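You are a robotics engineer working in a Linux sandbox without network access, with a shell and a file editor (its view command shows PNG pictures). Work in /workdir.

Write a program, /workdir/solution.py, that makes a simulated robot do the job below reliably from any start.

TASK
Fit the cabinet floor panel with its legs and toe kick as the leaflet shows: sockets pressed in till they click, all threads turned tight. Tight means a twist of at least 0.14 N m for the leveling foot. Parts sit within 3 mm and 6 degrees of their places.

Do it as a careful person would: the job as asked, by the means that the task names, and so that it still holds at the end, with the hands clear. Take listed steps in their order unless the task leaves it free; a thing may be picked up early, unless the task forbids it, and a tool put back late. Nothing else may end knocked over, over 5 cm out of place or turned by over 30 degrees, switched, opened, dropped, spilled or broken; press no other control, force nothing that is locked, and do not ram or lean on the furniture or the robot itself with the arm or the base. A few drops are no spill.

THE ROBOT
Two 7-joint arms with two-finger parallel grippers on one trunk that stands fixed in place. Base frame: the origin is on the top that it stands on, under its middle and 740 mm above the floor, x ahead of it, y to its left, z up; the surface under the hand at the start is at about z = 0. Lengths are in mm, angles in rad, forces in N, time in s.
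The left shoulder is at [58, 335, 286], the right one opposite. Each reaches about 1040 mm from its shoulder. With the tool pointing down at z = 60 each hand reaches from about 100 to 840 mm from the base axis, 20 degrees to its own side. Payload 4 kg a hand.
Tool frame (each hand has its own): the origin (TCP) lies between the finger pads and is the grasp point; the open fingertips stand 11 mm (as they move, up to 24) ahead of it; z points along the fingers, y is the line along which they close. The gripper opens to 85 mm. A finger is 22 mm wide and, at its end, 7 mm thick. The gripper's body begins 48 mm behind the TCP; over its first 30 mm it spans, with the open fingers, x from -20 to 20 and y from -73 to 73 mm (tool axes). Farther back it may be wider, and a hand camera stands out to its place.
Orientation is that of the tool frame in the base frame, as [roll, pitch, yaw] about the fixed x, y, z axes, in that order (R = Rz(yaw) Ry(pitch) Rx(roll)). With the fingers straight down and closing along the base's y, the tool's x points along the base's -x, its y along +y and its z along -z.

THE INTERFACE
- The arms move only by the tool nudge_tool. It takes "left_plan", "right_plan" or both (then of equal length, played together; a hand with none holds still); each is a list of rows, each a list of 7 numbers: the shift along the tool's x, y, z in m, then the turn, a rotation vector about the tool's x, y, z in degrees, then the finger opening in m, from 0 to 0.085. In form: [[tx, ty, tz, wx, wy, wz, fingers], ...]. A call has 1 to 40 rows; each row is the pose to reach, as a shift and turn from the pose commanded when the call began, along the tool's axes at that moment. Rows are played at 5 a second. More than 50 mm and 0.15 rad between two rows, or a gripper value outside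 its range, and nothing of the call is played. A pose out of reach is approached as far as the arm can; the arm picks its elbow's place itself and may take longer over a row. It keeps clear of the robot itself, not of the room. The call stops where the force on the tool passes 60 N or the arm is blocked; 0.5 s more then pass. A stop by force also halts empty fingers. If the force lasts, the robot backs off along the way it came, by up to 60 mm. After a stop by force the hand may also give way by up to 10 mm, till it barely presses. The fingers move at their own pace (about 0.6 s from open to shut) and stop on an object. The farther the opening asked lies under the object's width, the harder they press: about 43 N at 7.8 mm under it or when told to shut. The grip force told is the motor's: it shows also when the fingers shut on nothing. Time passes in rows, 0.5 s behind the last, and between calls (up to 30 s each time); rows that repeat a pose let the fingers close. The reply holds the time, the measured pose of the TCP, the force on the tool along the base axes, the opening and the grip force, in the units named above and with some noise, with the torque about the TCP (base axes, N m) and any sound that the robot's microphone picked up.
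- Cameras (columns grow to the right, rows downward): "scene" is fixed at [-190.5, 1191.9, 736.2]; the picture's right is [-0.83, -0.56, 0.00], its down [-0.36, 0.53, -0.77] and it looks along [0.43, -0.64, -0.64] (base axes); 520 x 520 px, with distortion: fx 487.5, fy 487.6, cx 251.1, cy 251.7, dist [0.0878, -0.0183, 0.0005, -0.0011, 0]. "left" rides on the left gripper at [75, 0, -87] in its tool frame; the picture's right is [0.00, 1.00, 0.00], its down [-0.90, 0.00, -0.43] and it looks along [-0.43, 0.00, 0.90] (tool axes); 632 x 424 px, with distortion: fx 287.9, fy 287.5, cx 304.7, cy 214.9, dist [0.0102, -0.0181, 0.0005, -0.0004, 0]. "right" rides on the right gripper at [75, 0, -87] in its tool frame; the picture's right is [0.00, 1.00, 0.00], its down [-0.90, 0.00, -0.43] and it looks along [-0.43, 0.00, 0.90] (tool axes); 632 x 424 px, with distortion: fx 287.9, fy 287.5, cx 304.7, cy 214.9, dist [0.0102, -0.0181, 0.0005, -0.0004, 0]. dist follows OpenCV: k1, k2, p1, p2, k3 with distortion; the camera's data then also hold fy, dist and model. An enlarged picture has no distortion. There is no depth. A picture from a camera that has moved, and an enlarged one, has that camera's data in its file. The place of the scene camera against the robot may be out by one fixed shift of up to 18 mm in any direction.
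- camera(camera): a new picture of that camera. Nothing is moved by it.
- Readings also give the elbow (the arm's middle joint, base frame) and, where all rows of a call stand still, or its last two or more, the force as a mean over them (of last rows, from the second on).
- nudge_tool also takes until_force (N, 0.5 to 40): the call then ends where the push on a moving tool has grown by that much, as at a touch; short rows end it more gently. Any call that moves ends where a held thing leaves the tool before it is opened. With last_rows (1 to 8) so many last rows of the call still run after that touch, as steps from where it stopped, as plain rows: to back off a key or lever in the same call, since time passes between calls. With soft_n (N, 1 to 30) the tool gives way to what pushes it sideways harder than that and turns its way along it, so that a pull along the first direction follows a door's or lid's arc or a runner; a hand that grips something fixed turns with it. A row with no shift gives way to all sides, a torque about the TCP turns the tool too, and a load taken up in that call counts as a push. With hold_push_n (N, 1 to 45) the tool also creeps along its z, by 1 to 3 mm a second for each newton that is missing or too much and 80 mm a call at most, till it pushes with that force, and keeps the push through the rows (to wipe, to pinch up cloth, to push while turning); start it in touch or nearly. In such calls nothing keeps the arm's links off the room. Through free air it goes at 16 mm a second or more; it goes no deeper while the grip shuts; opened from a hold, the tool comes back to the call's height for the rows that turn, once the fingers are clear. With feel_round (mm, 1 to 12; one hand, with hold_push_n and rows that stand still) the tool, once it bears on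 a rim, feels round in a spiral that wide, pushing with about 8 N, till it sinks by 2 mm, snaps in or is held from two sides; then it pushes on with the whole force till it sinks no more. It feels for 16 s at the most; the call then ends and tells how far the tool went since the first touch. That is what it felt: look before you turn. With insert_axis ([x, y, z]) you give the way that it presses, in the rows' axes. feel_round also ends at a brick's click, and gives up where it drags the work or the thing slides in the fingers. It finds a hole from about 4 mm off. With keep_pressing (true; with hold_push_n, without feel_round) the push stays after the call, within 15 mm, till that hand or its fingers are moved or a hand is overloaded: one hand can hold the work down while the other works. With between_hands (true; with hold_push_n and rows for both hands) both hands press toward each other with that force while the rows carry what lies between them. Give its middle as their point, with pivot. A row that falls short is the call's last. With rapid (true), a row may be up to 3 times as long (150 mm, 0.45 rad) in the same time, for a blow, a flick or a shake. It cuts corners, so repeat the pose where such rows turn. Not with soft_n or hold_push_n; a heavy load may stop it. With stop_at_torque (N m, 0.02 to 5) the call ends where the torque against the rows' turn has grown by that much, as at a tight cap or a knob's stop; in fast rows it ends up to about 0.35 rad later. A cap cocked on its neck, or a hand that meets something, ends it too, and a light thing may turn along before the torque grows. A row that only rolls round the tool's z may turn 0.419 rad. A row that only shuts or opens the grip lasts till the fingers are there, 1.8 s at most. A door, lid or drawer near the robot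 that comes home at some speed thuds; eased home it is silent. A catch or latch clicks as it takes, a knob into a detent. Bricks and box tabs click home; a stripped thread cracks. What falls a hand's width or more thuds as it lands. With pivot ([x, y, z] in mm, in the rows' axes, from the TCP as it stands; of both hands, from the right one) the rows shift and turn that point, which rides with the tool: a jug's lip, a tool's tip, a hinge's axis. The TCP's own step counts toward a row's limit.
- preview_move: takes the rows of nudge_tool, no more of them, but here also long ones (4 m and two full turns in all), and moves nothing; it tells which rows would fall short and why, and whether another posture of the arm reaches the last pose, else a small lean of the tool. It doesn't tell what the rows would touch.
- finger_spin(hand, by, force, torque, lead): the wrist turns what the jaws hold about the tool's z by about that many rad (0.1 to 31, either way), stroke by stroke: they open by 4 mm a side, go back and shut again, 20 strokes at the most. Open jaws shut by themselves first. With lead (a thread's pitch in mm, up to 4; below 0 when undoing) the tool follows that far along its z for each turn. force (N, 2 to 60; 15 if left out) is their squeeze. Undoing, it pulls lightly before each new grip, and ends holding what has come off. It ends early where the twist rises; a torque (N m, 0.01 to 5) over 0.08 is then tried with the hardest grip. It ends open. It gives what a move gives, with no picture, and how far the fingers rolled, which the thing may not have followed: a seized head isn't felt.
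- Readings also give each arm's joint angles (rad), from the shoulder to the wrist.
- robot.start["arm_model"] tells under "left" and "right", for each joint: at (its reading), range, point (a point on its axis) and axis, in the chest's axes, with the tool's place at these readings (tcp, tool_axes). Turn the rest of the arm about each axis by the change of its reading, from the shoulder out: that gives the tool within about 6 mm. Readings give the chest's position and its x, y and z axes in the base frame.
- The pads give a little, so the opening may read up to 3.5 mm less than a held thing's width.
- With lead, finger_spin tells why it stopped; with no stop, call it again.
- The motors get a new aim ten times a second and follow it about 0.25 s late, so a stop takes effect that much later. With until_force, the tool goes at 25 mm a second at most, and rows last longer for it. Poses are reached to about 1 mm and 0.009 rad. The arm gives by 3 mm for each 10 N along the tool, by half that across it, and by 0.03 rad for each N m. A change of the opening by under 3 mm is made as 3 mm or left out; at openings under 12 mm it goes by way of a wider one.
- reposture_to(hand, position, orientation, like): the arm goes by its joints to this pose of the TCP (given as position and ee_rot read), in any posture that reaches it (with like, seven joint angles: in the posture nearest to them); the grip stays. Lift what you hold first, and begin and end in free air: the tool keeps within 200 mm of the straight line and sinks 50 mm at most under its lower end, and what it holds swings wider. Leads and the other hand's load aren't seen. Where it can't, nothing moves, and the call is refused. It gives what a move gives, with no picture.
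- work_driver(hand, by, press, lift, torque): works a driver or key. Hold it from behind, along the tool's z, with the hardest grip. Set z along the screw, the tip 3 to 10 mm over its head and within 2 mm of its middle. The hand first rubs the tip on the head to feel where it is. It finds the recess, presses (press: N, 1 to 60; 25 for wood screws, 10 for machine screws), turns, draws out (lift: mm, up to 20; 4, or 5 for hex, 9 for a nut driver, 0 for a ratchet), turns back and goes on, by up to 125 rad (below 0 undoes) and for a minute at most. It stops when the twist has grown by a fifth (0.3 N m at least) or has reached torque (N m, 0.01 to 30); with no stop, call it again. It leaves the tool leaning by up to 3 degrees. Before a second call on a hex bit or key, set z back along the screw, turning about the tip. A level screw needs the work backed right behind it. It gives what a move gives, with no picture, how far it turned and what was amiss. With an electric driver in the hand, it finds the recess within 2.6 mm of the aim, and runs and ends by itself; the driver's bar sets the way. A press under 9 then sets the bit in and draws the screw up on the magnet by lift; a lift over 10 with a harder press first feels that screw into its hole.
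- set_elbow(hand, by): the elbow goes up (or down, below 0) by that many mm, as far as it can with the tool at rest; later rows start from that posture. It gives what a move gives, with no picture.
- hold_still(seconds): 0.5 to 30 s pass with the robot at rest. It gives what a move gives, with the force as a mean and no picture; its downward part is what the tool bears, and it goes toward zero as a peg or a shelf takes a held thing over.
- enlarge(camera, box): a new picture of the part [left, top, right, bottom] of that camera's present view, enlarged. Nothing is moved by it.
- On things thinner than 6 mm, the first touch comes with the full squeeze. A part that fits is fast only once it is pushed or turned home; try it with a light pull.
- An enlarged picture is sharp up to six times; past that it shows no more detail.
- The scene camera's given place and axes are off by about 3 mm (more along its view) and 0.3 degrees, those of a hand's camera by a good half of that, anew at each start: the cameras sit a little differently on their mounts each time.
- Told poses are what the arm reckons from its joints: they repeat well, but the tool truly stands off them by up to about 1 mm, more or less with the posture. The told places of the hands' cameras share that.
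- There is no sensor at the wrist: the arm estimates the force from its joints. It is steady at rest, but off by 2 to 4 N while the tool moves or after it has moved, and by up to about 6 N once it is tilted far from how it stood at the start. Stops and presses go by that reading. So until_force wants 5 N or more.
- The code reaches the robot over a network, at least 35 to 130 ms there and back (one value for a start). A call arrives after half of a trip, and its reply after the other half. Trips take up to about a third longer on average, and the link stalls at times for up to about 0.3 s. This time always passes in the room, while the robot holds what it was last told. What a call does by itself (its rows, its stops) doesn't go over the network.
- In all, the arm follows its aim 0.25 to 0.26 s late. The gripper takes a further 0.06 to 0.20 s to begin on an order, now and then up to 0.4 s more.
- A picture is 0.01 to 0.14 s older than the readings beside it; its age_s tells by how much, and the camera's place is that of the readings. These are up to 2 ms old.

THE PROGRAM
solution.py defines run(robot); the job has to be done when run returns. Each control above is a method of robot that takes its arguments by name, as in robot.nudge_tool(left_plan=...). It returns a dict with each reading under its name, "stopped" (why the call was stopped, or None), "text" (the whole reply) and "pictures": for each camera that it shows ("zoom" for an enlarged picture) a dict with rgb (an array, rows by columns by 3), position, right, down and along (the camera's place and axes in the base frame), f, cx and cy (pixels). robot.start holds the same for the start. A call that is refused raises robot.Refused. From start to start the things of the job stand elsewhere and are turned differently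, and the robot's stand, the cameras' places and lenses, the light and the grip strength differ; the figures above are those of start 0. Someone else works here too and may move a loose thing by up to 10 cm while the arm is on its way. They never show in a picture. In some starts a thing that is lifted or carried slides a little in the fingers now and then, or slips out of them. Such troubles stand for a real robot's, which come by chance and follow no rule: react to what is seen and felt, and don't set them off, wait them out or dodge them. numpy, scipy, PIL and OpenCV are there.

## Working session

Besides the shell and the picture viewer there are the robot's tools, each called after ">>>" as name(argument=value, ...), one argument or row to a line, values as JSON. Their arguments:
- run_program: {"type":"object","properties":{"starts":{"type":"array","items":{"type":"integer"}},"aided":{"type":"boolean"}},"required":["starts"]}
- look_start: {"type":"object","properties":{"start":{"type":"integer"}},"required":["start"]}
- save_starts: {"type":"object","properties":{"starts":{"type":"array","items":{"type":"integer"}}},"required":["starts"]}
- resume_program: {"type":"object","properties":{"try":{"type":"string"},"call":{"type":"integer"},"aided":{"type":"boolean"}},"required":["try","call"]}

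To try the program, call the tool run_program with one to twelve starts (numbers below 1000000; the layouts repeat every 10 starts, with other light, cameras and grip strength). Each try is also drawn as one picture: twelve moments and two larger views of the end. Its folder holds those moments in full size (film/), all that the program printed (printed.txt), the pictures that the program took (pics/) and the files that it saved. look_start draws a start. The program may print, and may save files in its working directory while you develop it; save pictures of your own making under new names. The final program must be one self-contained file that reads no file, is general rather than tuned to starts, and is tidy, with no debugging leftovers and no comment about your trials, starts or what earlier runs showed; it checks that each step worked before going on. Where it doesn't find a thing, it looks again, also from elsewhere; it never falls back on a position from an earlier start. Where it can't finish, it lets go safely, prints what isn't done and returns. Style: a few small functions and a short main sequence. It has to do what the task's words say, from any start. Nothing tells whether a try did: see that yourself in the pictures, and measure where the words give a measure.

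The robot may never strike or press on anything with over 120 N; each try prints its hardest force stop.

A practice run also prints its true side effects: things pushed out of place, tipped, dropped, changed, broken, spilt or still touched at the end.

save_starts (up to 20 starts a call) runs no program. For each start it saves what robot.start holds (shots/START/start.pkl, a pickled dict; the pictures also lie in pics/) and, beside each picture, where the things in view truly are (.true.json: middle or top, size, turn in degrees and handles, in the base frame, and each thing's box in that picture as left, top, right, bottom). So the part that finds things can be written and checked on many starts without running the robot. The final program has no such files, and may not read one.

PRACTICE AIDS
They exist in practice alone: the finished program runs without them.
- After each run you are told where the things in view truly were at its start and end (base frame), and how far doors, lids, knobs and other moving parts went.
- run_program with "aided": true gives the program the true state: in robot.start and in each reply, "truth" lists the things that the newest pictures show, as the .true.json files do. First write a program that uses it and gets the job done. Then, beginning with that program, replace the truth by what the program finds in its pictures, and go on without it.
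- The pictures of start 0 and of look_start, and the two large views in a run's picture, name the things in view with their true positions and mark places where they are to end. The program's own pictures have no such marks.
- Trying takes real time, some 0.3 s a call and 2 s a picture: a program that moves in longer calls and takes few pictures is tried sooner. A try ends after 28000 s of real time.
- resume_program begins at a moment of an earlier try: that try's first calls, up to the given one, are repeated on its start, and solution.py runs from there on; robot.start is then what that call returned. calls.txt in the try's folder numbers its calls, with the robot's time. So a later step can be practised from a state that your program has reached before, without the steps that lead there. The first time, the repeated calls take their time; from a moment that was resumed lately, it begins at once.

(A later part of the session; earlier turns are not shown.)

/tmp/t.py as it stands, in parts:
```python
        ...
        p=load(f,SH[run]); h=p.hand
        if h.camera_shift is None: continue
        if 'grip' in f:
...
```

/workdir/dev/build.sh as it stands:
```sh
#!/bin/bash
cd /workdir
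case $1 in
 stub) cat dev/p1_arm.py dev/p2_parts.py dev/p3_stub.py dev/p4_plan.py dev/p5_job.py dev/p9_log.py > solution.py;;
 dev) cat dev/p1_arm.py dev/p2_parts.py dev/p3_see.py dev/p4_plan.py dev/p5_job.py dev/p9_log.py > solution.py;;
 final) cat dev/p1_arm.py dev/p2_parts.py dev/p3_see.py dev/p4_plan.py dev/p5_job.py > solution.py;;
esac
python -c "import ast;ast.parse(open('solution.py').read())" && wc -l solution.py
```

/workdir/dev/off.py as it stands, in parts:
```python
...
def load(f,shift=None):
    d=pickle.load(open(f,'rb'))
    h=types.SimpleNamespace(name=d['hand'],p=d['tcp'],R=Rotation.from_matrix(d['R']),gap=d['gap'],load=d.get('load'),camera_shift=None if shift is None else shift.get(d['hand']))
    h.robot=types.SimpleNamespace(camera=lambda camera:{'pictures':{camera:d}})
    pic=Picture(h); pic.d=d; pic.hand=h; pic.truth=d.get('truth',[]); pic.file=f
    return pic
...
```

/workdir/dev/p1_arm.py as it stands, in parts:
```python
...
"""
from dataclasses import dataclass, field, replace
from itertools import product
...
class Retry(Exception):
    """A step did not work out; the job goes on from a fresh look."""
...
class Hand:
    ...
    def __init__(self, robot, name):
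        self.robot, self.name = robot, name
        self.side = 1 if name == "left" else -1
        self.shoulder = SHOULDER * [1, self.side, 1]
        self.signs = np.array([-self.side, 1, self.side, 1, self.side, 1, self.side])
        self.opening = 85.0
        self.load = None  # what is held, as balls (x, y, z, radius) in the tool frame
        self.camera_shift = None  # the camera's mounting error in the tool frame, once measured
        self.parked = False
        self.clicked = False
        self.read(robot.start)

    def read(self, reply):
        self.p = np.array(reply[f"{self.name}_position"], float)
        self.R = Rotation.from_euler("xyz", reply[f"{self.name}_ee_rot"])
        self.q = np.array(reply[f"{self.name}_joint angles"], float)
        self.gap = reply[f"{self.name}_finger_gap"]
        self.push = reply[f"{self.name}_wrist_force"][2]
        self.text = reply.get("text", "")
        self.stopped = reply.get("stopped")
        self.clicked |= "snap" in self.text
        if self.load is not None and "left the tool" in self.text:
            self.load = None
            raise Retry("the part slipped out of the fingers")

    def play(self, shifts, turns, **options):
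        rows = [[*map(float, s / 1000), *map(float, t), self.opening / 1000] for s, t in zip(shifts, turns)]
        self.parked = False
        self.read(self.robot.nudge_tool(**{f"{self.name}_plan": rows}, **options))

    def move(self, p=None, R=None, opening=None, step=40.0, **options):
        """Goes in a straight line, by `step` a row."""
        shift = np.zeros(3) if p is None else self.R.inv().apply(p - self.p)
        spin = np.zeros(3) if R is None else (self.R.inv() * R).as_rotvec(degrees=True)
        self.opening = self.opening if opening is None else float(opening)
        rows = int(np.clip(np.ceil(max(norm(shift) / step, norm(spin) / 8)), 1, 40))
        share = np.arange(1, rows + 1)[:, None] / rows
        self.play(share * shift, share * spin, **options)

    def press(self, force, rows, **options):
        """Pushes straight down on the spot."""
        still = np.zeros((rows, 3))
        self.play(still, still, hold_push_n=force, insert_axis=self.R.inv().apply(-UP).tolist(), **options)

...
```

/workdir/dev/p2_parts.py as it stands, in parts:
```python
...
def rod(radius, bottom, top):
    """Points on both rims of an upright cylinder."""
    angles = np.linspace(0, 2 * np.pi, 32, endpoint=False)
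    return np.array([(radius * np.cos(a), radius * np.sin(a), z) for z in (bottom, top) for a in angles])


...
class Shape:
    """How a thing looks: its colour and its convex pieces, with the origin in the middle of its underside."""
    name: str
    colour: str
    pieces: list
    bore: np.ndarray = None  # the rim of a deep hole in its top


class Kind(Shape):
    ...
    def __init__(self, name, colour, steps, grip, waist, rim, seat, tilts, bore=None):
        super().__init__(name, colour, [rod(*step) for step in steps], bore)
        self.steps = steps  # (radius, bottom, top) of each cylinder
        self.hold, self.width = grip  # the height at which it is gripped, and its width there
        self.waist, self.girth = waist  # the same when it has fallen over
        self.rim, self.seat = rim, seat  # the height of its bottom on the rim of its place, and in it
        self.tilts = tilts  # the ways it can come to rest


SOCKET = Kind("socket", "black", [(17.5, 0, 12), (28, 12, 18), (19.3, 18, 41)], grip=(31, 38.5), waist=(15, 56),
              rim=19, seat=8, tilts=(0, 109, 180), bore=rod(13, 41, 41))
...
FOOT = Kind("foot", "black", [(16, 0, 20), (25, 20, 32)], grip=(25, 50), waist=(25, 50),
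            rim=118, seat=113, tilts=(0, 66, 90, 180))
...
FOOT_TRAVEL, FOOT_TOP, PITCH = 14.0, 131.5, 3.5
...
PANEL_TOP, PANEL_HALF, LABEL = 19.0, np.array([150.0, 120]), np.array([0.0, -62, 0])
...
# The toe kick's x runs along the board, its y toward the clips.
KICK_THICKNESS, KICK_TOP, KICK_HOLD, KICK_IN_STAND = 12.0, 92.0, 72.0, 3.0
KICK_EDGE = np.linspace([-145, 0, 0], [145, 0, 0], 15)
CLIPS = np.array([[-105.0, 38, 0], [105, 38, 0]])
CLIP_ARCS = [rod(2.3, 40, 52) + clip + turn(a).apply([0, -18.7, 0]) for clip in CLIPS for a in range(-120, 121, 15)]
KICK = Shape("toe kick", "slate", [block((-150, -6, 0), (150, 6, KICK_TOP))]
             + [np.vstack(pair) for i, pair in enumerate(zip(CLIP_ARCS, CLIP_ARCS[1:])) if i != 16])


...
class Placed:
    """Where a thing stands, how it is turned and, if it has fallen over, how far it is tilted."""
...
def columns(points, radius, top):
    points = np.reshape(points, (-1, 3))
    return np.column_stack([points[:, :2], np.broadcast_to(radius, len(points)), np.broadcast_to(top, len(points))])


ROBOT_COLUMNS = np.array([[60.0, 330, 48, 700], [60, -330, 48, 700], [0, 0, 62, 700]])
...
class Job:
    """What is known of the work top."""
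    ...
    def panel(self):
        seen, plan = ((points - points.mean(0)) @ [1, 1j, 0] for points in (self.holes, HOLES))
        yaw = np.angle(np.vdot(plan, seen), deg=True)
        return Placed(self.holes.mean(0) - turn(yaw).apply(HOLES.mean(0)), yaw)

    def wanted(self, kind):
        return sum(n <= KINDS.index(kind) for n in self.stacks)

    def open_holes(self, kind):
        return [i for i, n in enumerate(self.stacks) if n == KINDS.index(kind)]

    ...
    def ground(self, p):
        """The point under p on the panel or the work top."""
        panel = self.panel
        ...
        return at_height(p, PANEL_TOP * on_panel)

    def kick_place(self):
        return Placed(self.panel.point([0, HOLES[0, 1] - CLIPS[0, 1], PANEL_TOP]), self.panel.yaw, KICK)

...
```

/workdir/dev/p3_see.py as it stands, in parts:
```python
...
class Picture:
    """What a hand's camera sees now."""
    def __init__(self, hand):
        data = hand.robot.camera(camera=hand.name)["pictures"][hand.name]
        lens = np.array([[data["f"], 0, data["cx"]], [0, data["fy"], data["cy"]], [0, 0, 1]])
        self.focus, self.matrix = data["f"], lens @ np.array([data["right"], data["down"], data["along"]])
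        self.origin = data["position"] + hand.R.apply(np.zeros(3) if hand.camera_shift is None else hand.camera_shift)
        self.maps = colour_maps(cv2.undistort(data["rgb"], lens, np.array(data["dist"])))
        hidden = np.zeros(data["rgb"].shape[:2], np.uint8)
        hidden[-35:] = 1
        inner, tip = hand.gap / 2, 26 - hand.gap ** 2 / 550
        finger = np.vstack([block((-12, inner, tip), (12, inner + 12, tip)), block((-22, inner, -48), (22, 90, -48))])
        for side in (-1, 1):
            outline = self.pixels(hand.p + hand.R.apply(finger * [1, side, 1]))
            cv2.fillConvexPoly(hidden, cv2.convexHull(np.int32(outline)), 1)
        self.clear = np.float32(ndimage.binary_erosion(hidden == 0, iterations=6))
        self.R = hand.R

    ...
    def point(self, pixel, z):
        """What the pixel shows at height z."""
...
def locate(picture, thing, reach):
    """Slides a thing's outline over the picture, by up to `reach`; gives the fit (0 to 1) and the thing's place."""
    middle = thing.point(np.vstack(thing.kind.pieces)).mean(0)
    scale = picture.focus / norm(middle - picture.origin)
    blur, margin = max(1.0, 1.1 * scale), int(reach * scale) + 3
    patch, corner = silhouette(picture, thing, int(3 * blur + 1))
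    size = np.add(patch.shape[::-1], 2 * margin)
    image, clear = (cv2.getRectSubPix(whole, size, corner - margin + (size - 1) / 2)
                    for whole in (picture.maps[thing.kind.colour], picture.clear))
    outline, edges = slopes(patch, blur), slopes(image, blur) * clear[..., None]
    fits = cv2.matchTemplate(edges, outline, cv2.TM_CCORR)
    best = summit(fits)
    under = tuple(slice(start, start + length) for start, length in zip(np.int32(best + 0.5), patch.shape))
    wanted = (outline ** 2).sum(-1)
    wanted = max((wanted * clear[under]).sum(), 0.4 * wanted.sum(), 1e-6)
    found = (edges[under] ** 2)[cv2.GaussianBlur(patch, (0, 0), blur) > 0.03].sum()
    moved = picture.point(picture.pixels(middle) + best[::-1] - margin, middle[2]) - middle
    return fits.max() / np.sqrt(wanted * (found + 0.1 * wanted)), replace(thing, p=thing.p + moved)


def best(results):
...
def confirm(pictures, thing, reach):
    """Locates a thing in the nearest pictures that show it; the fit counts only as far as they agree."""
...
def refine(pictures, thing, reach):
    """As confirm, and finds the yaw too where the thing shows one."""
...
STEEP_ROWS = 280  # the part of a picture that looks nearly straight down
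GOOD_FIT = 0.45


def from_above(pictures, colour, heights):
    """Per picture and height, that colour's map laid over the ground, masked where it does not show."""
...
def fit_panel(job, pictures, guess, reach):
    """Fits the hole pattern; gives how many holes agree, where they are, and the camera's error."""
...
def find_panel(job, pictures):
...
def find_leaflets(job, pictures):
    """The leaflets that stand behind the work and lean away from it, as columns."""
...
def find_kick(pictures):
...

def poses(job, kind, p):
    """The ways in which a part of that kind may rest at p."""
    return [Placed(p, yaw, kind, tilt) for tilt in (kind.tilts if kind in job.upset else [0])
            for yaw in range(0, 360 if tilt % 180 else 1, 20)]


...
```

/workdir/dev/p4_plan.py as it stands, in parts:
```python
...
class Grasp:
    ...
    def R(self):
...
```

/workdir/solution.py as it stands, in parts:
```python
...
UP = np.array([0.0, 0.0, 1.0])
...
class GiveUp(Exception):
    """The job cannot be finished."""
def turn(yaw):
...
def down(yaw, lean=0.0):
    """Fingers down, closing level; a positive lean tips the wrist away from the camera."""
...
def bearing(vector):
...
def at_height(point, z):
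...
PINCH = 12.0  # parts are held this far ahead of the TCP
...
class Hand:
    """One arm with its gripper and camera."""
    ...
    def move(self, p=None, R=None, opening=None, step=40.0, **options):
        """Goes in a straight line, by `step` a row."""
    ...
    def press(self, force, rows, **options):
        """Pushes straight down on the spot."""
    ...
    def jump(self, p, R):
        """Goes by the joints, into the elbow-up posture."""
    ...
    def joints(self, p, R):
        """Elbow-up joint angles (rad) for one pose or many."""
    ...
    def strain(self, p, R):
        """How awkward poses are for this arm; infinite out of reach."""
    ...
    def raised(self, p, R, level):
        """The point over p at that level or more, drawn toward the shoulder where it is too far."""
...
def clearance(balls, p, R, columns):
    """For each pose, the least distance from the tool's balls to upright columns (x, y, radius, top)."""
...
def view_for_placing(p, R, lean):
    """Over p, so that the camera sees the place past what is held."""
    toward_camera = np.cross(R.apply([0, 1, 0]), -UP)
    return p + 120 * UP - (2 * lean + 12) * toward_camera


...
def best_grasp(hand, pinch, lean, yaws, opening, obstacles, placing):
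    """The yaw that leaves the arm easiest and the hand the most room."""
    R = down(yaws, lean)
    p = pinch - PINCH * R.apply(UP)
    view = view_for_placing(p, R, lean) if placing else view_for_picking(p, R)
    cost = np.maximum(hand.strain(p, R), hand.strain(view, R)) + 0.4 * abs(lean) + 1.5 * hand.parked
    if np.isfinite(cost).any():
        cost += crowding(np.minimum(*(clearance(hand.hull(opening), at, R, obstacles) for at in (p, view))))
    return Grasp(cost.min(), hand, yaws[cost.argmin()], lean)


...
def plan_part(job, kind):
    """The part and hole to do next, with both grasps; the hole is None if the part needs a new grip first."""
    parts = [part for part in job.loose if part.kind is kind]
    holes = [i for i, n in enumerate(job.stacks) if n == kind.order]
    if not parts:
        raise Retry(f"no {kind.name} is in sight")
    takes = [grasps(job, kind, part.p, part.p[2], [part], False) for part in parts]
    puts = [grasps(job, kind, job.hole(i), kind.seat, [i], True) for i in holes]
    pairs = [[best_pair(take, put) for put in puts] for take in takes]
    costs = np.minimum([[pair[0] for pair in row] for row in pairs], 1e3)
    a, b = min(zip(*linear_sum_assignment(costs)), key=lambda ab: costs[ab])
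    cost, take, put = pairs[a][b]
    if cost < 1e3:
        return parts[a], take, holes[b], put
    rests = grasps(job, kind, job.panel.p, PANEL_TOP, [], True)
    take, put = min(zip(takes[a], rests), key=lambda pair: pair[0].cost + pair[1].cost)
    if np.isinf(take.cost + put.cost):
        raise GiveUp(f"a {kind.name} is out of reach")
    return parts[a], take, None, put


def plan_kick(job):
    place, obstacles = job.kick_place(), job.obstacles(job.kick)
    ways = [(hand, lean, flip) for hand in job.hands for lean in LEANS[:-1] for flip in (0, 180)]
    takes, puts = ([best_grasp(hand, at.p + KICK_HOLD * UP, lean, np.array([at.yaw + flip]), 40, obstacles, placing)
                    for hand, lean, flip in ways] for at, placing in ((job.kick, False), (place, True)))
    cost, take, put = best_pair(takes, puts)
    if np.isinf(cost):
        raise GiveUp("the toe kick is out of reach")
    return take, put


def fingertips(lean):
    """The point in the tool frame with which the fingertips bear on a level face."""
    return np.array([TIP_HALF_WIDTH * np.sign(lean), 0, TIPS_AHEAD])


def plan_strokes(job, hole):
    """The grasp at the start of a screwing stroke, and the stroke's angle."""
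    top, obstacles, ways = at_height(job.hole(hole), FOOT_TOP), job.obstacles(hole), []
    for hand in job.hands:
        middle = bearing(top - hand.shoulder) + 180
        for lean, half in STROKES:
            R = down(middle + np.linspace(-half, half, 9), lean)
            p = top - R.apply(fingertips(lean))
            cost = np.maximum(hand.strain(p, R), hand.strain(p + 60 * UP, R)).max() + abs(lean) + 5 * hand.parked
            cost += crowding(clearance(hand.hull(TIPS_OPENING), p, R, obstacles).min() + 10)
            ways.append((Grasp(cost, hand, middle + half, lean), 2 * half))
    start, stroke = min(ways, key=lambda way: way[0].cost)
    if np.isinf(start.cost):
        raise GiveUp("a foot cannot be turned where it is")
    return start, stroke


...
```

View /workdir/m.png

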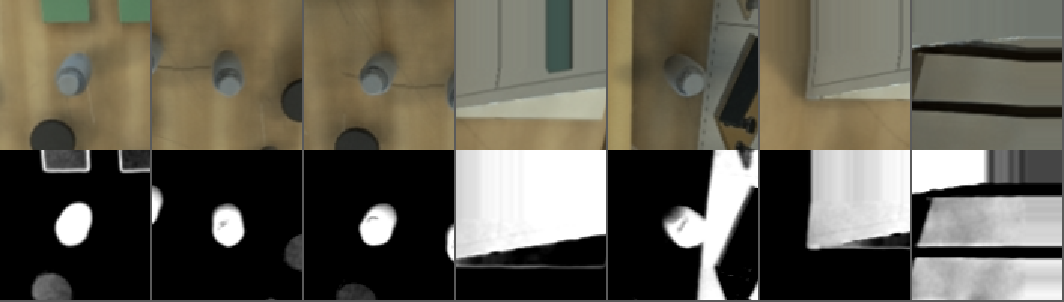

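```bash
cd /workdir/dev && cp -r /workdir/dev /workdir/dev_old1 && python - <<'E'
s=open('p1_arm.py').read()
s=s.replace('''from dataclasses import''','''from contextlib import suppress
from dataclasses import''')
s=s.replace('''        self.camera_shift = None  # the camera's mounting error in the tool frame, once measured
''','''        self.taken_with = None  # the grasp with which that was picked up
        self.camera_shift = np.zeros(3)  # the camera's mounting error in the tool frame
        self.measured = False  # whether that error has been measured
''')
s=s.replace('''        self.text = reply.get("text", "")
        self.stopped = reply.get("stopped")
        self.clicked |= "snap" in self.text
        if self.load is not None and "left the tool" in self.text:
            self.load = None
            raise Retry("the part slipped out of the fingers")
''','''        self.stopped = reply.get("stopped") is not None
        self.clicked |= "snap" in reply.get("text", "")
        if "left the tool" in reply.get("text", "") and self.load is not None:
            self.load = None
            raise Retry("a part slipped out of the fingers")
        if self.stopped and not may_stop:
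            raise Retry(f"the {self.name} arm was stopped on its way")
''')
s=s.replace('def read(self, reply):','def read(self, reply, may_stop=False):')
s=s.replace('def play(self, shifts, turns, **options):','def play(self, shifts, turns, may_stop=False, **options):')
s=s.replace('''rows}, **options))''','''rows}, **options), may_stop)''')
s=s.replace('''        self.play(still, still, hold_push_n''','''        self.play(still, still, may_stop=True, hold_push_n''')
s=s.replace('''        self.opening = self.opening if opening is None else float(opening)''','''        self.opening = self.opening if opening is None else float(np.clip(opening, 0, 85))''')
open('p1_arm.py','w').write(s)

s=open('p3_see.py').read()
s=s.replace('hand.R.apply(np.zeros(3) if hand.camera_shift is None else hand.camera_shift)','hand.R.apply(hand.camera_shift)')
s=s.replace('0.4 * wanted.sum(), 1e-6)','(0.4 if thing.kind is KICK else 0.9) * wanted.sum(), 1e-6)')
open('p3_see.py','w').write(s)
s=open('off.py').read()
s=s.replace("camera_shift=None if shift is None else shift.get(d['hand']))","camera_shift=(shift or {}).get(d['hand'],d.get('shift',np.zeros(3))),measured=d['hand'] in (shift or {}))")
open('off.py','w').write(s)
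E
sed -i 's/if h.camera_shift is None: continue/if not h.measured: continue/' /tmp/t.py; python offsurvey.py; python /tmp/t.py; grep -h "stopped" ../runs/02*/moves.txt | grep -v "feel_down" | cut -c10-55,130-300 | sed 's/row [0-9]*//; s/.*ez [0-9]*//' | sort | uniq -c | sort -rn | head
```

```text
start30 kick 4.7 -0.5 0.70 0.51 parts 12 maxerr 6.7 socket: 0.85/0.31 leg: 0.60/0.47 foot: 0.88/0.54 3s
start31 kick 0.8 0.0 0.81 0.64 parts 12 maxerr 3.3 socket: 0.69/0.00 leg: 0.56/0.49 foot: 0.90/0.51 3s
start32 kick 0.5 0.5 0.78 0.65 parts 12 maxerr 5.7 socket: 0.85/0.40 leg: 0.68/0.44 foot: 0.80/0.42 3s
start33 kick 1.3 0.0 0.79 0.68 parts 12 maxerr 8.1 socket: 0.85/0.24 leg: 0.83/0.46 foot: 0.91/0.46 3s
start34 kick 1.1 0.0 0.77 0.68 parts 12 maxerr 4.3 socket: 0.87/0.24 leg: 0.74/0.42 foot: 0.93/0.44 3s
start35 kick 2.4 0.0 0.80 0.71 parts 12 maxerr 5.5 socket: 0.81/0.31 leg: 0.67/0.44 foot: 0.90/0.36 3s
start36 kick 0.2 0.0 0.70 0.62 parts 12 maxerr 5.7 socket: 0.84/0.24 leg: 0.72/0.50 foot: 0.78/0.36 3s
start37 kick 1.7 0.0 0.79 0.70 parts 12 maxerr 2.7 socket: 0.83/0.27 leg: 0.77/0.52 foot: 0.87/0.43 3s
start38 kick 5.5 0.5 0.74 0.61 parts 12 maxerr 6.8 socket: 0.77/0.37 leg: 0.75/0.48 foot: 0.88/0.33 3s
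start39 kick 2.3 0.0 0.78 0.67 parts 12 maxerr 5.2 socket: 0.82/0.42 leg: 0.75/0.44 foot: 0.80/0.37 3s
start20 kick 2.7 0.0 0.75 0.55 parts 12 maxerr 3.3 socket: 0.87/0.28 leg: 0.60/0.47 foot: 0.90/0.52 3s
start23 kick 1.2 0.0 0.80 0.68 parts 12 maxerr 3.3 socket: 0.80/0.27 leg: 0.79/0.45 foot: 0.77/0.43 3s
start28 kick 4.0 0.0 0.67 0.56 parts 12 maxerr 6.6 socket: 0.80/0.26 leg: 0.72/0.48 foot: 0.88/0.32 3s
_start3 kick 3.0 0.0 0.78 0.67 parts 12 maxerr 5.6 socket: 0.84/0.24 leg: 0.72/0.42 foot: 0.88/0.34 3s
at hole        n 48 fit min 0.85 med 0.89 err mean [-0.2   0.19] sd [0.54 0.63] max [1.45 1.56] yaw 1.0 33/d016_insert.pkl
at leg         n 33 fit min 0.67 med 0.88 err mean [0.69 0.27] sd [0.99 0.56] max [2.37 1.49] yaw 1.0 37/d056_insert.pkl
at socket      n 44 fit min 0.79 med 0.89 err mean [ 0.14 -0.09] sd [0.59 0.55] max [1.73 1.74] yaw 1.0 39/d032_insert.pkl
foot far       n 35 fit min 0.89 med 0.93 err mean [-0.32 -0.07] sd [0.5  0.58] max [1.37 1.26] yaw 1.0 3939/d049_grip.pkl
foot near      n 35 fit min 0.74 med 0.93 err mean [-0.26  0.13] sd [0.46 0.6 ] max [1.16 1.38] yaw 1.0 3939/d050_grip.pkl
leg far        n 44 fit min 0.64 med 0.81 err mean [0.21 0.16] sd [0.74 0.5 ] max [2.2 1.2] yaw 1.0 3838/d046_grip.pkl
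leg near       n 44 fit min 0.57 med 0.80 err mean [-0.22  0.26] sd [0.82 0.53] max [3.11 1.17] yaw 1.0 2020/d033_grip.pkl
socket far     n 53 fit min 0.81 med 0.91 err mean [ 0.4  -0.11] sd [0.63 0.61] max [2.21 1.53] yaw 1.0 3030/d023_grip.pkl
socket near    n 52 fit min 0.80 med 0.90 err mean [-0.01  0.01] sd [1.78 0.6 ] max [11.34  1.5 ] yaw 1.0 3838/d026_grip.pkl
toe kick far   n 11 fit min 0.54 med 0.74 err mean [ 0.35 -0.11] sd [0.75 0.55] max [2.26 1.24] yaw 1.1 3838/d050_grip.pkl
toe kick near  n 11 fit min 0.49 med 0.74 err mean [-0.47 -0.32] sd [0.97 0.45] max [1.92 1.64] yaw 0.6 3434/d046_grip.pkl
      4  ['stopped in  (left hand): the held thing left the tool; the commanded pose is now the measured one']
      1  ['the left tool went since the first touch: [1.3, -1.0, -9.6]', 'stopped in  (left hand): it sank and bears again, or is held from two sides; the 
      1  ['the left tool went since the first touch: [-1.8, -1.3, -9.7]', 'stopped in  (left hand): it sank and bears again, or is held from two sides; the
      1  ['the left tool went since the first touch: [-0.3, 0.0, -8.4]', 'stopped in  (left hand): it sank and bears again, or is held from two sides; t
      1  ['stops so far: 1', 'stopped (left hand): the arm was blocked; the commanded pose is now the measured one']
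      1  ['stopped in  (right hand): the held thing left the tool; the commanded pose is now the measured one']
      1  ['heard: thud', 'stopped (right hand): the held thing left the tool; the commanded pose is now the measured one']
      1  ['heard: thud', 'stopped (left hand): the held thing left the tool; the commanded pose is now the measured one']
```

```bash
cd /workdir/runs; f=$(grep -l "was blocked" 02*/moves.txt); echo $f; grep -B5 -A4 "was blocked" $f | cut -c1-260; cat $(dirname $f)/printed.txt | tail -n 30 | cut -c1-200
```

```text
021_start28/moves.txt
  181.2 l move<go_round<travel                     p[256.2 263.7 172.3] F[1.8 0.8 1.2] gap 37.6 46.6 q[ 0.4  0.2 -0.   2.2  0.1  1.   0.1] ez 699 []
  182.5 l move<insert<next_step                    p[239.6 274.1 108.2] F[0.3 0.6 2.6] gap 37.6 46.5 q[ 0.3  0.3 -0.   2.4  0.1  0.8  0.1] ez 686 []
  183.4 l move<insert<next_step                    p[239.9 274.1  74.4] F[-0.7  0.5  1.5] gap 37.6 47.2 q[ 0.4  0.4 -0.   2.4  0.1  0.6  0.1] ez 670 []
  185.3 l move<feel_down<insert                    p[239.3 274.1  52.6] F[-0.5 -0.4 -1.6] gap 37.6 47.3 q[ 0.4  0.5 -0.   2.4  0.1  0.5  0.1] ez 657 ['heard: snap', 'stopped in row 6 (left hand): the force on the tool changed by as much as was asked; the comma
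  187.9 l press<click_home<insert                  p[239.3 274.   52.4] F[-1.4  1.1 46.2] gap 37.6 46.6 q[ 0.4  0.5 -0.   2.4  0.1  0.5  0.1] ez 656 []
  190.4 l jump<go_round<park<run                   p[333.4 300.3  85.9] F[ 0.  -2.6 -4.4] gap 37.6 45.9 q[-0.1  0.5 -0.1  2.2 -0.2  0.7  0.1] ez 660 ['stops so far: 1', 'stopped (left hand): the arm was blocked; the commanded pose is now the measured one']
found [('leg', array([254., 163.])), ('leg', array([403.,  17.])), ('leg', array([570., 117.])), ('leg', array([596.,  47.])), ('socket', array([139., 682.])), ('foot', array([499.,  99.])), ('socket'
[96s 61r] plan_part socket [229. 697.   0.] left yaw -120 lean 0 cost 1.8 -> 2 left yaw -150 lean 0 cost 1.5
   held socket off [-0.3  0.4  0.6] tilt 0 gap 38.8
[134s 91r] plan_part socket [411. 779.   0.] left yaw -135 lean 0 cost 2.1 -> 3 left yaw 165 lean 0 cost 0.0
   held socket off [ 0.4  0.4 -0.6] tilt 0 gap 37.6
[162s 117r] plan_part socket [139. 682.   0.] left yaw -105 lean -16 cost 6.4 -> 1 left yaw 150 lean -16 cost 6.4
   held socket off [-0.8 -0.1 -0. ] tilt 1 gap 37.6
RETRY a socket did not click
   at [239.3 274.   52.4] gap 37.6 [('cabinet leg', [254.0, 163.0, 47.0], 0), ('cabinet leg', [403.0, 17.0, 47.0], 0), ('cabinet leg', [570.0, 117.0, 47.0], 0), ('cabinet leg', [596.0, 47.0, 47.0], 0)
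```

```bash
cd /workdir/dev && cat > p4_plan.py <<'E'


# ---------------------------------------------------------------- planning

YAWS = np.arange(-180.0, 180.0, 15.0)
LEANS = (0, -8, 8, -16, 16, -24, 24, -33)
RIGHTING_LEANS = range(-40, 71, 10)
STROKES = ((0, 80), (-8, 55), (8, 50), (-16, 45), (16, 40))  # lean and half the angle of a screwing stroke
SPARE_TO_TAKE, SPARE_TO_LEAVE = 26.0, 14.0  # how much wider than a part the fingers open
TIPS_OPENING, TIPS_AHEAD, TIP_HALF_WIDTH = 26.0, 23.3, 11.0


@dataclass
class Grasp:
    """The pose in which a hand holds a thing of some width at one place."""
    cost: float
    hand: Hand
    p: np.ndarray
    R: Rotation
    lean: float
    width: float


def cheapest(ways):
    return min(ways, key=lambda way: way[0])


def view_for_picking(p, R):
    return p - 160 * R.apply(UP)


def view_for_placing(p, R, lean):
    """Over p, so that the camera sees the place past what is held."""
    toward_camera = np.cross(R.apply([0, 1, 0]), -UP)
    return p + 120 * UP - (2 * lean + 12) * toward_camera


def crowding(room):
    return np.where(room > 3, np.maximum(0, 35 - room) ** 2 / 20, np.inf)


def pinch_point(thing, lean):
    """Where a thing is gripped, and its width there."""
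    kind = thing.kind
    if kind is KICK:
        return thing.p + KICK_HOLD * UP, KICK_THICKNESS
    if thing.tilt:
        waist = thing.point([0, 0, kind.waist])
        return at_height(waist, max(waist[2], thing.p[2] + 18)), kind.girth
    # A leaning finger's corner reaches lower, so it takes a socket higher up, clear of the flange.
    return thing.p + (kind.hold + 0.11 * abs(lean) * (kind is SOCKET)) * UP, kind.width


def best_grasp(hand, pinch, width, lean, yaws, obstacles, placing):
    """The yaw that leaves the arm easiest and the hand the most room."""
    R = down(yaws, lean)
    p = pinch - PINCH * R.apply(UP)
    view = view_for_placing(p, R, lean) if placing else view_for_picking(p, R)
    cost = np.maximum(hand.strain(p, R), hand.strain(view, R)) + 0.4 * abs(lean) + 1.5 * hand.parked
    if np.isfinite(cost).any():
        hull = hand.hull(width + (SPARE_TO_LEAVE if placing else SPARE_TO_TAKE))
        cost += crowding(np.minimum(*(clearance(hull, at, R, obstacles) for at in (p, view))))
    return Grasp(cost.min(), hand, p[cost.argmin()], R[int(cost.argmin())], lean, width)


def takes(job, thing, leans, yaws):
    """For each hand and lean, the best grasp to pick a thing up with."""
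    obstacles = np.vstack([job.obstacles(thing)] + [job.panel_edge()] * int(thing.p[2] < KICK_IN_STAND + 1))
    return [best_grasp(hand, *pinch_point(thing, lean), lean, yaws, obstacles, False)
            for hand in job.hands for lean in leans]


def puts(job, thing, yaws, *leave_out):
    """For each hand and lean, the best grasp to fit a thing with; only a measured camera may guide that."""
    obstacles = job.obstacles(*leave_out)
    found = [best_grasp(hand, *pinch_point(thing, lean), lean, yaws, obstacles, True)
             for hand in job.hands for lean in LEANS]
    return [put if put.hand.measured else replace(put, cost=np.inf) for put in found]


def best_pair(takes, puts):
    return cheapest((take.cost + put.cost, take, put) for take, put in zip(takes, puts))


def plan_part(job, kind):
    """The part and hole to do next, with both grasps; the hole is None if the part must be set down anew first."""
    parts, holes = [part for part in job.loose if part.kind is kind], job.open_holes(kind)
    if not parts:
        raise GiveUp(f"a {kind.name} is nowhere to be seen")
    for part in parts:
        if part.tilt:
            return part, None, *plan_regrip(job, part)
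    ways_in = [puts(job, Placed(at_height(job.holes[i], kind.seat), kind=kind), YAWS, i) for i in holes]
    pairs = [[best_pair(way_out, way_in) for way_in in ways_in]
             for way_out in (takes(job, part, LEANS, YAWS) for part in parts)]
    costs = np.minimum([[pair[0] for pair in row] for row in pairs], 1e3)
    # A part that lies on the panel is in the way, so it goes first.
    a, b = min(zip(*linear_sum_assignment(costs)), key=lambda ab: (parts[ab[0]].p[2] < 1, costs[ab]))
    if costs[a, b] < 1e3:
        return parts[a], holes[b], *pairs[a][b][1:]
    return parts[a], None, *plan_regrip(job, parts[a])


def plan_regrip(job, part):
    """Two grasps that take a part to a free spot and leave it upright, or a step nearer to that."""
    kind, obstacles = part.kind, job.obstacles(part)
    spots = [spot for spot in [job.panel.p + PANEL_TOP * UP] + job.vacant * bool(part.tilt)
             if (norm(obstacles[:, :2] - spot[:2], axis=1) - obstacles[:, 2]).min() > 45]
    rests = [best_grasp(hand, spot + kind.hold * UP, kind.girth, lean, YAWS, obstacles, False)
             for hand, lean, spot in product(job.hands, RIGHTING_LEANS, spots)]
    ways = [(np.inf, None, None)]
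    for sign in (1, -1):
        yaws = np.array([part.yaw + 90 - 90 * sign]) if part.tilt % 180 else YAWS
        for take, rest in product(takes(job, part, RIGHTING_LEANS, yaws), rests):
            tilt = abs((sign * part.tilt + rest.lean - take.lean + 180) % 360 - 180)
            miss, outcome = min((abs(tilt - stable), stable) for stable in kind.tilts)
            if take.hand is rest.hand and miss < 20:
                ways.append((take.cost + rest.cost + 2 * miss + 300 * round(outcome / 90), take, rest))
    cost, take, rest = cheapest(ways)
    if np.isinf(cost):
        raise GiveUp(f"a {kind.name} is out of reach")
    return take, rest


def plan_kick(job):
    if job.kick is None:
        raise GiveUp("the toe kick is nowhere to be seen")
    place = job.kick_place()
    cost, take, put = cheapest(best_pair(takes(job, job.kick, LEANS, np.array([job.kick.yaw + flip])),
                                         puts(job, place, np.array([place.yaw + flip]), job.kick))
                               for flip in (0, 180))
    if np.isinf(cost):
        raise GiveUp("the toe kick is out of reach")
    return take, put


def fingertips(lean):
    """The point in the tool frame with which the fingertips bear on a level face."""
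    return np.array([TIP_HALF_WIDTH * np.sign(lean), 0, TIPS_AHEAD])


def plan_strokes(job, hole):
    """The pose at the start of a screwing stroke on a tight foot, and the stroke's angle."""
    top, obstacles, ways = at_height(job.holes[hole], FOOT_TOP), job.obstacles(hole), []
    for hand, (lean, half) in product([hand for hand in job.hands if hand.measured], STROKES):
        R = down(bearing(top - hand.shoulder) + 180 + np.linspace(half, -half, 9), lean)
        p = top - R.apply(fingertips(lean))
        cost = np.maximum(hand.strain(p, R), hand.strain(p + 60 * UP, R)).max() + abs(lean) + 5 * hand.parked
        cost += crowding(clearance(hand.hull(TIPS_OPENING), p, R, obstacles).min() + 10)
        ways.append((cost, Grasp(cost, hand, p[0], R[0], lean, TIPS_OPENING), 2 * half))
    cost, start, angle = cheapest(ways)
    if np.isinf(cost):
        raise GiveUp("a foot cannot be turned where it is")
    return start, angle


# ---------------------------------------------------------------- getting about

def go_round(job, hand, p, R):
    """Takes the hand to a pose in free air, as low as clears all on the way."""
    obstacles = columns(hand.p, 400, 270) if job.leaflets is None else job.obstacles()[len(ROBOT_COLUMNS):]
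    balls = hand.hull(85) if hand.load is None else np.vstack([hand.hull(85), hand.load])
    for level in (170, 200, 240, 280, 320, 360, 400):
        start, end = hand.raised(hand.p, hand.R, level), hand.raised(p, R, level)
        arc = np.linspace(hand.q + hand.joints(start, hand.R) - hand.joints(hand.p, hand.R), hand.joints(end, R), 40)
        if clearance(balls, *hand.poses(arc), obstacles).min() > 25:
            break
    if norm(start - hand.p) > 5:
        hand.move(start)
    hand.jump(end, R)
    if norm(p - end) > 5:
        hand.move(p, R)


def park(job, hands):
    for hand in hands:
        if not hand.parked:
            go_round(job, hand, np.array([130.0, 740 * hand.side, 380]), down(-100 * hand.side))
            hand.parked = True


def travel(job, hand, p, R):
    park(job, [other for other in job.hands if other is not hand])
    go_round(job, hand, p, R)


def sweep(job, x, sideways):
    """Pictures from above along the whole work top, each hand taking its own side."""
    pictures = []
    for hand, y in product(job.hands, (105, 345, 585, 825)):
        R = down(-90 * hand.side if sideways else 180)
        travel(job, hand, hand.raised(np.array([x, y * hand.side, 0.0]), R, 400), R)
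        pictures.append(Picture(hand))
    return pictures


def measure(job, hand):
    """Looks at the panel from two opposite sides, which gives its place and the camera's error."""
    p = hand.raised(job.panel.p, down(0), 240)
    if norm((p - job.panel.p)[:2]) > 170:
        return
    pictures = []
    for side in (90, -90):
        travel(job, hand, p, down(bearing(p - hand.shoulder) + side))
        pictures.append(Picture(hand))
    count, holes, error = fit_panel(job, pictures, job.panel, 12)
    if count < 3:
        raise Retry("the panel is not where it was seen")
    job.holes, hand.camera_shift, hand.measured = holes, hand.camera_shift + error, True


def survey(job):
    """Finds all that the job still needs; while something is missing or doubtful, looks from elsewhere."""
    pictures, found = [], False
    for x, sideways in ((330, True), (480, False), (260, False)):
        pictures += sweep(job, x, sideways)
        found = update_panel(job, pictures)
        if found:
            job.kick = job.kick if job.kick_fitted else find_kick(pictures)
            job.loose, sure = find_parts(job, pictures)
            if sure and job.kick is not None:
                break
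    if not found:
        raise GiveUp("the panel and its leaflet are nowhere to be seen")
    for hand in sorted(job.hands, key=lambda hand: -norm(hand.shoulder - job.panel.p)):
        if not hand.measured:
            measure(job, hand)


def update_panel(job, pictures):
    """Finds the panel and the leaflets; a panel that has moved has to be measured anew."""
    holes = find_panel(job, pictures)
    if holes is None:
        return False
    if job.holes is None or abs(holes - job.holes).max() > 6:
        job.holes = holes
        for hand in job.hands:
            hand.measured = False
    if job.leaflets is None:
        job.leaflets = find_leaflets(job, pictures)
    return job.leaflets is not None
E
cat > p5_job.py <<'E'


# ---------------------------------------------------------------- the steps

ATTEMPTS = 12


def feel_down(hand, p, R, force=7):
    """Sinks slowly toward p; tells whether something was touched on the way."""
    hand.move(p, R, step=5, until_force=force, may_stop=True)
    return hand.stopped


def ease_off(hand, beyond=0):
    """Rises until the hand no longer presses."""
    for _ in range(2):
        if hand.push > 5:
            hand.move(hand.p + ((hand.push - 2) / 2.7 + beyond) * UP, may_stop=True)


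def let_go(hand):
    hand.load = None
    ease_off(hand)
    hand.move(opening=hand.gap + SPARE_TO_LEAVE)
    hand.move(hand.p + 60 * UP)


def sight(hand, thing, reach, tolerance):
    """The thing as the hand's camera sees it now, or None if it is not there."""
    fit, seen = refine([Picture(hand)], thing, reach)
    return seen if fit > CLOSE_FIT and norm(seen.p - thing.p) < tolerance else None


def sight_hole(job, hand, hole):
    """Looks at what is on top at a hole; gives how far that is off its known place, or None."""
    station = job.station(hole, job.holes[hole])
    seen = sight(hand, station, 12, 8)
    if seen is None:
        return None
    job.holes[hole] = at_height(seen.p, 0)
    return seen.p - station.p


def pick(job, thing, grasp):
    """Goes to a thing, looking at it from afar and from near, grips it and lifts it."""
    hand, seen, p, R = grasp.hand, thing, grasp.p, grasp.R
    travel(job, hand, view_for_picking(p, R), R)
    hand.move(opening=grasp.width + SPARE_TO_TAKE)
    for near, tolerance in ((False, 16), (True, 10 if thing.tilt else 5)):
        if near:
            hand.move(p - 50 * R.apply(UP), R, step=25)
        seen = sight(hand, seen, tolerance + 6, tolerance)
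        if seen is None:
            raise Retry(f"a {thing.kind.name} is not where it was seen")
        p, R = grasp.p + seen.p - thing.p, turn(seen.yaw - thing.yaw) * grasp.R
    job.upset.add(thing.kind)
    if feel_down(hand, p, R, force=12):
        raise Retry(f"the fingers met something on the way to a {thing.kind.name}")
    hand.move(opening=grasp.width - 12)
    if abs(hand.gap - grasp.width + 1) > 3.5:
        raise Retry(f"the fingers did not shut on a {thing.kind.name}")
    balls = thing.kind.balls
    hand.load = np.column_stack([R.inv().apply(seen.point(balls[:, :3]) - p), balls[:, 3]])
    hand.taken_with = replace(grasp, p=p, R=R)
    hand.move(hand.p + 70 * UP, step=25)


def set_down(job, grasp):
    """Lowers the held thing until it stands, and lets go."""
    travel(job, grasp.hand, grasp.p + 60 * UP, grasp.R)
    feel_down(grasp.hand, grasp.p - 45 * UP, grasp.R)
    let_go(grasp.hand)


def lower(hand, p, R, rim):
    """Lowers the held thing to p, feeling round if it lands on a rim that much higher; tells whether it went in."""
    stuck = p[2] + min(0.7 * rim, 15)
    hand.move(p + (rim + 45) * UP, R, step=30)
    hand.move(p + (rim + 12) * UP, R, step=20)
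    hand.clicked = False
    feel_down(hand, p - 6 * UP, R, force=8)
    for _ in range(1 + (rim > 10)):
        if hand.p[2] > stuck and not hand.clicked:
            hand.press(10, 3, feel_round=4)
    return hand.p[2] < stuck


def insert(job, kind, hole, grasp):
    """Puts the held part into its place. A foot's seat is too shallow to feel; screwing it down is its check."""
    hand, R = grasp.hand, grasp.R
    travel(job, hand, view_for_placing(grasp.p, R, grasp.lean), R)
    offset = sight_hole(job, hand, hole)
    if offset is None:
        raise Retry(f"the place for a {kind.name} is not where it was seen")
    p = grasp.p + offset
    went_in = lower(hand, p, R, kind.rim - kind.seat)
    if kind is SOCKET:
        hand.press(45, 10)
        went_in = hand.clicked or hand.p[2] < p[2] + 1
    if not went_in and kind is not FOOT:
        raise Retry(f"a {kind.name} did not go home")
    job.stacks[hole] += 1
    let_go(hand)


def fit_part(job, kind):
    part, hole, take, put = plan_part(job, kind)
    upset = set(job.upset)
    pick(job, part, take)
    job.loose.remove(part)
    job.vacant += [part.p] * int(part.p[2] < 1 and not part.tilt)
    if hole is None:
        set_down(job, put)
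        survey(job)
    else:
        insert(job, kind, hole, put)
        job.upset = upset


def fit_kick(job):
    """Slides the kick's clips down over the front legs."""
    take, put = plan_kick(job)
    hand = take.hand
    pick(job, job.kick, take)
    travel(job, hand, put.p + 120 * UP, put.R)
    if not lower(hand, put.p, put.R, KICK_RIM):
        raise Retry("the toe kick did not slide down")
    job.kick, job.kick_fitted = job.kick_place(), True
    let_go(hand)


def screw_down(start, angle):
    """Turns a foot by strokes of the fingertips on its top until it sinks no more; gives the top's height.

    The leg is loose in its socket, so only the push keeps it from turning along: the last strokes press hard.
    """
    hand, R, tips = start.hand, start.R, fingertips(start.lean)
    downward, lead = R.inv().apply(-UP), PITCH * angle / 360
    turns = np.linspace(0, angle, int(np.ceil(angle / 8)) + 1)[:, None] * downward
    top, forces = (hand.p + hand.R.apply(tips))[2], [15, 45]
    for _ in range(int(FOOT_TRAVEL / lead) + 8):
        hand.play(0 * turns, turns, may_stop=True, hold_push_n=forces[0], insert_axis=downward.tolist(),
                  pivot=tips.tolist())
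        before, top = top, (hand.p + hand.R.apply(tips))[2]
        ease_off(hand, beyond=5)
        forces = forces[int(before - top < lead / 2):]
        if not forces or top < FOOT_TOP - 4:
            break
        hand.play(0 * turns[1:], -turns[1:], may_stop=True, pivot=tips.tolist())
        hand.move(start.p + (top - FOOT_TOP) * UP, R, may_stop=True)
    return top if not forces else np.nan


def tighten(job, hole):
    start, angle = plan_strokes(job, hole)
    hand, top = start.hand, np.nan
    travel(job, hand, start.p + 75 * UP, start.R)
    offset = sight_hole(job, hand, hole)
    if offset is not None:
        start.p += offset
        hand.move(start.p + (FOOT_TRAVEL + 15) * UP, start.R, opening=TIPS_OPENING, step=20)
        if feel_down(hand, start.p - 4 * UP, start.R):
            top = screw_down(start, angle)
        hand.move(hand.p + 60 * UP)
    if abs(top - FOOT_TOP) < 3:
        job.tight.add(hole)
        return
    if not FOOT_TOP < top < FOOT_TOP + FOOT_TRAVEL - 2:
        job.stacks[hole] -= 1
        job.upset.add(FOOT)
    raise Retry("a foot did not run down its thread")


def next_step(job):
    """Does the next thing in the leaflet's order; tells whether there was one."""
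    level = min(job.stacks)
    loose_feet = [i for i, n in enumerate(job.stacks) if n == len(KINDS) and i not in job.tight]
    if level == KINDS.index(FOOT) and not job.kick_fitted:
        fit_kick(job)
    elif loose_feet:
        tighten(job, loose_feet[0])
    elif level < len(KINDS):
        fit_part(job, KINDS[level])
    else:
        return False
    return True


def free_hands(job):
    """Puts back whatever is held and takes the hands up, clear of the work."""
    for hand in job.hands:
        if hand.load is not None:
            hand.move(hand.p + 70 * UP, step=25)
            set_down(job, hand.taken_with)
        elif not hand.parked:
            let_go(hand)


def withdraw(job):
    for _ in range(3):
        with suppress(Retry):
            free_hands(job)
            park(job, job.hands)
            return


def report(job):
    undone = [f"{job.wanted(kind)} x {kind.name} to fit" for kind in KINDS if job.wanted(kind)]
    undone += ["the toe kick to fit"] * (not job.kick_fitted)
    undone += [f"{4 - len(job.tight)} x foot to tighten"] * (len(job.tight) < 4)
    print(f"Not done: {', '.join(undone)}." if undone else "Done.")


def run(robot):
    job = Job([Hand(robot, "right"), Hand(robot, "left")])
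    for _ in range(ATTEMPTS):
        try:
            free_hands(job)
            survey(job)
            while next_step(job):
                pass
            break
        except Retry as trouble:
            print(f"Looking again: {trouble}.")
        except GiveUp as trouble:
            print(f"Giving up: {trouble}.")
            break
    withdraw(job)
    report(job)
E
python - <<'E'
s=open('/workdir/dev/p2_parts.py').read()
s=s.replace('''    pieces: list
    bore''','''    pieces: list
    balls: np.ndarray = None  # its bulk when it is carried, as (x, y, z, radius)
    bore''')
s=s.replace('''        super().__init__(name, colour, [rod(*step) for step in steps], bore)
''','''        balls = np.array([(0, 0, (bottom + top) / 2, radius) for radius, bottom, top in steps])
        super().__init__(name, colour, [rod(*step) for step in steps], balls, bore)
''')
s=s.replace('''KICK_THICKNESS, KICK_TOP, KICK_HOLD, KICK_IN_STAND = 12.0, 92.0, 72.0, 3.0
''','''KICK_THICKNESS, KICK_TOP, KICK_HOLD, KICK_IN_STAND = 12.0, 92.0, 72.0, 3.0
KICK_RIM = 59.0  # how far over its place the clips meet the legs' tops
''')
s=s.replace('''if i != 16])
''','''if i != 16],
             np.insert(np.vstack([KICK_EDGE + 8 * UP, CLIPS + 55 * UP]), 3, 10, axis=1))
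''')
s=s.replace('''    def kick_place(self):''','''    def panel_edge(self):
        corners = np.array([[-1, -1, 0], [1, -1, 0], [1, 1, 0], [-1, 1, 0]]) * [*(PANEL_HALF - 10), 0]
        return columns(self.panel.point(np.linspace(corners, np.roll(corners, 1, 0), 16).reshape(-1, 3)), 10, PANEL_TOP)

    def kick_place(self):''')
open('/workdir/dev/p2_parts.py','w').write(s)

s=open('/workdir/dev/p3_see.py').read()
s=s.replace('GOOD_FIT = 0.45\n','CLOSE_FIT, GOOD_FIT, SURE_FIT = 0.38, 0.45, 0.62\n')
old=s[s.index('def poses(job'):]
new='''def poses(kind, p, fallen):
    """The ways in which a part of that kind may rest at p."""
    return [Placed(p, yaw, kind, tilt) for tilt in (kind.tilts if fallen else [0])
            for yaw in range(0, 360 if tilt % 180 else 1, 20)]


def find_parts(job, pictures):
    """The parts that are still to be fitted, and whether all of them are found beyond doubt.

    A part that was dropped or knocked may lie on its side, or stand in its place.
    """
    taken = np.vstack([job.leaflets, ROBOT_COLUMNS, columns(job.holes, 25, 0)])
    groups = [[Placed(at_height(job.holes[i], kind.seat), kind=kind)]
              for kind in KINDS if kind in job.upset for i in job.open_holes(kind)]
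    for colour, heights, size in (("black", [15, 28], 40), ("grey", [25, 50, 80], 20)):
        for p, _ in spots(from_above(pictures, colour, heights).mean(0).filled(0), size, size, 40):
            if (norm(taken[:, :2] - p[:2], axis=1) - taken[:, 2]).min() > 10:
                groups.append([pose for kind in KINDS if kind.colour == colour and job.wanted(kind)
                               for pose in poses(kind, job.ground(p), kind in job.upset)])
    results = [best(confirm(pictures, pose, 25) for pose in group) for group in groups if group]
    parts, missing = [], {kind: job.wanted(kind) for kind in KINDS}
    for fit, part in sorted(results, key=lambda result: -result[0]):
        DEBUG.append((fit, part))
        room = sum(other.kind is part.kind for other in parts) < job.wanted(part.kind)
        if fit > GOOD_FIT and room and all(norm((part.p - other.p)[:2]) > 28 for other in parts):
            parts.append(refine(pictures, part, 5)[1])
            missing[part.kind] -= int(fit > SURE_FIT)
    return parts, not any(missing.values())
DEBUG = []
'''
s=s.replace(old,new)
open('/workdir/dev/p3_see.py','w').write(s)
E
cat > p9_log.py <<'E'


# ---- logging for development
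import time as _time, pickle as _pickle, inspect as _inspect
np.set_printoptions(precision=1, suppress=True, linewidth=200)
_NOW, _N, _TRUTH = [0], [0], {}
def _log(*a): open('log.txt', 'a').write(f'[{_NOW[0]:.0f}] ' + ' '.join(map(str, a)) + '\n')
_read = Hand.read
def _logged_read(self, reply, may_stop=False):
    _NOW[0] = reply['time']
    try:
        _read(self, reply, may_stop)
    finally:
        who = [f.function for f in _inspect.stack(0)[1:6] if f.function not in ('play', '_w')]
        extra = [l[:110] for l in reply.get('text', '').split('\n') if l and not l.startswith(('left', 'right', 'chest', 'time'))]
        open('moves.txt', 'a').write(f"{reply['time']:7.1f} {self.name[0]} {'<'.join(who):44s} p{self.p} F{np.array(reply[self.name + '_wrist_force'])} Tz {reply[self.name + '_torque'][2]} gap {self.gap} {reply[self.name + '_grip_force']} q{self.q} {extra}\n")
Hand.read = _logged_read
_init = Picture.__init__
def _logged_init(self, hand):
    class _Cam:
        def camera(_, camera):
            r = robot.camera(camera=camera)
            d = dict(r['pictures'][camera])
            tag = [f.function for f in _inspect.stack(0)[3:7] if f.function in ('sweep', 'measure', 'pick', 'insert', 'tighten')][0]
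            d.update(truth=r.get('truth', []), tcp=hand.p.copy(), R=hand.R.as_matrix(), gap=hand.gap, hand=hand.name, shift=hand.camera_shift.copy())
            _N[0] += 1
            _pickle.dump(d, open(f'd{_N[0]:03d}_{tag}.pkl', 'wb'))
            _TRUTH['last'] = d['truth']
            return r
    robot, hand.robot = hand.robot, _Cam()
    try:
        _init(self, hand)
    finally:
        hand.robot = robot
Picture.__init__ = _logged_init
def _wrap(name, show):
    f = globals()[name]
    def _w(*a, **k):
        r = f(*a, **k)
        text = show(a, r)
        if text: _log(name, text)
        return r
    globals()[name] = _w
_g = lambda g: f'{g.hand.name} yaw {bearing(g.R.apply([0, 1, 0])) - 90:.0f} lean {g.lean} cost {g.cost:.1f}'
_p = lambda t: t and f'{t.kind.name}{t.p}' + (f' yaw {t.yaw:.1f} tilt {t.tilt}' if t.tilt or t.kind is KICK else '')
_wrap('plan_part', lambda a, r: f'{_p(r[0])} {_g(r[2])} -> {r[1]} {r[3].p} {_g(r[3])}')
_wrap('plan_kick', lambda a, r: f'{_g(r[0])} -> {_g(r[1])}')
_wrap('plan_strokes', lambda a, r: f'{_g(r[0])} {r[1]}')
_wrap('screw_down', lambda a, r: f'top {r:.1f}')
_wrap('lower', lambda a, r: f'{r} off {a[0].p - a[1]}')
_wrap('measure', lambda a, r: f'{a[1].name} {a[1].measured} {a[1].camera_shift} panel {a[0].panel.p} {a[0].panel.yaw:.1f}')
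_wrap('find_kick', lambda a, r: f'{_p(r)}')
def _parts(a, r):
    text = f'd{_N[0]:03d} sure {r[1]} upset {[k.name for k in a[0].upset]} ' + ', '.join(map(_p, r[0])) + '\n      fits ' + ', '.join(f'{f:.2f} {_p(t)}' for f, t in DEBUG[:len(r[0]) + 3] if f < 0.75 or t.tilt)
    DEBUG.clear()
    return text
_wrap('find_parts', _parts)
_wrap('refine', lambda a, r: len(a[0]) == 1 and f'd{_N[0]:03d} {r[0]:.2f} {_p(r[1])} moved {(r[1].p - a[1].p)[:2]}')
def _rel(job, hole):
    o = {t['name']: t for t in _TRUTH['last'] if norm(np.array(t['centre'][:2]) - job.holes[hole][:2]) < 15}
    f, l = o.get('leveling foot'), o.get('cabinet leg')
    return f and l and ((f['yaw'] - l['yaw']) % 360, f['foot_top_z'], f['tilt'], l['tilt'])
_tighten, _screw = tighten, screw_down
def tighten(job, hole):
    aided = 'truth' in job.hands[0].robot.start
    def _w(start, angle):
        _TRUTH['before'], _TRUTH['hand'] = aided and _rel(job, hole), start.hand
        return _screw(start, angle)
    globals()['screw_down'] = _w
    _tighten(job, hole)
    if aided:
        hand = _TRUTH['hand']
        _TRUTH['last'] = hand.robot.camera(camera=hand.name)['truth']
        _log('thread', _TRUTH['before'], '->', _rel(job, hole))
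E
./build.sh dev && python -m pyflakes ../solution.py 2>/dev/null | head
```

```text
1095 solution.py
```

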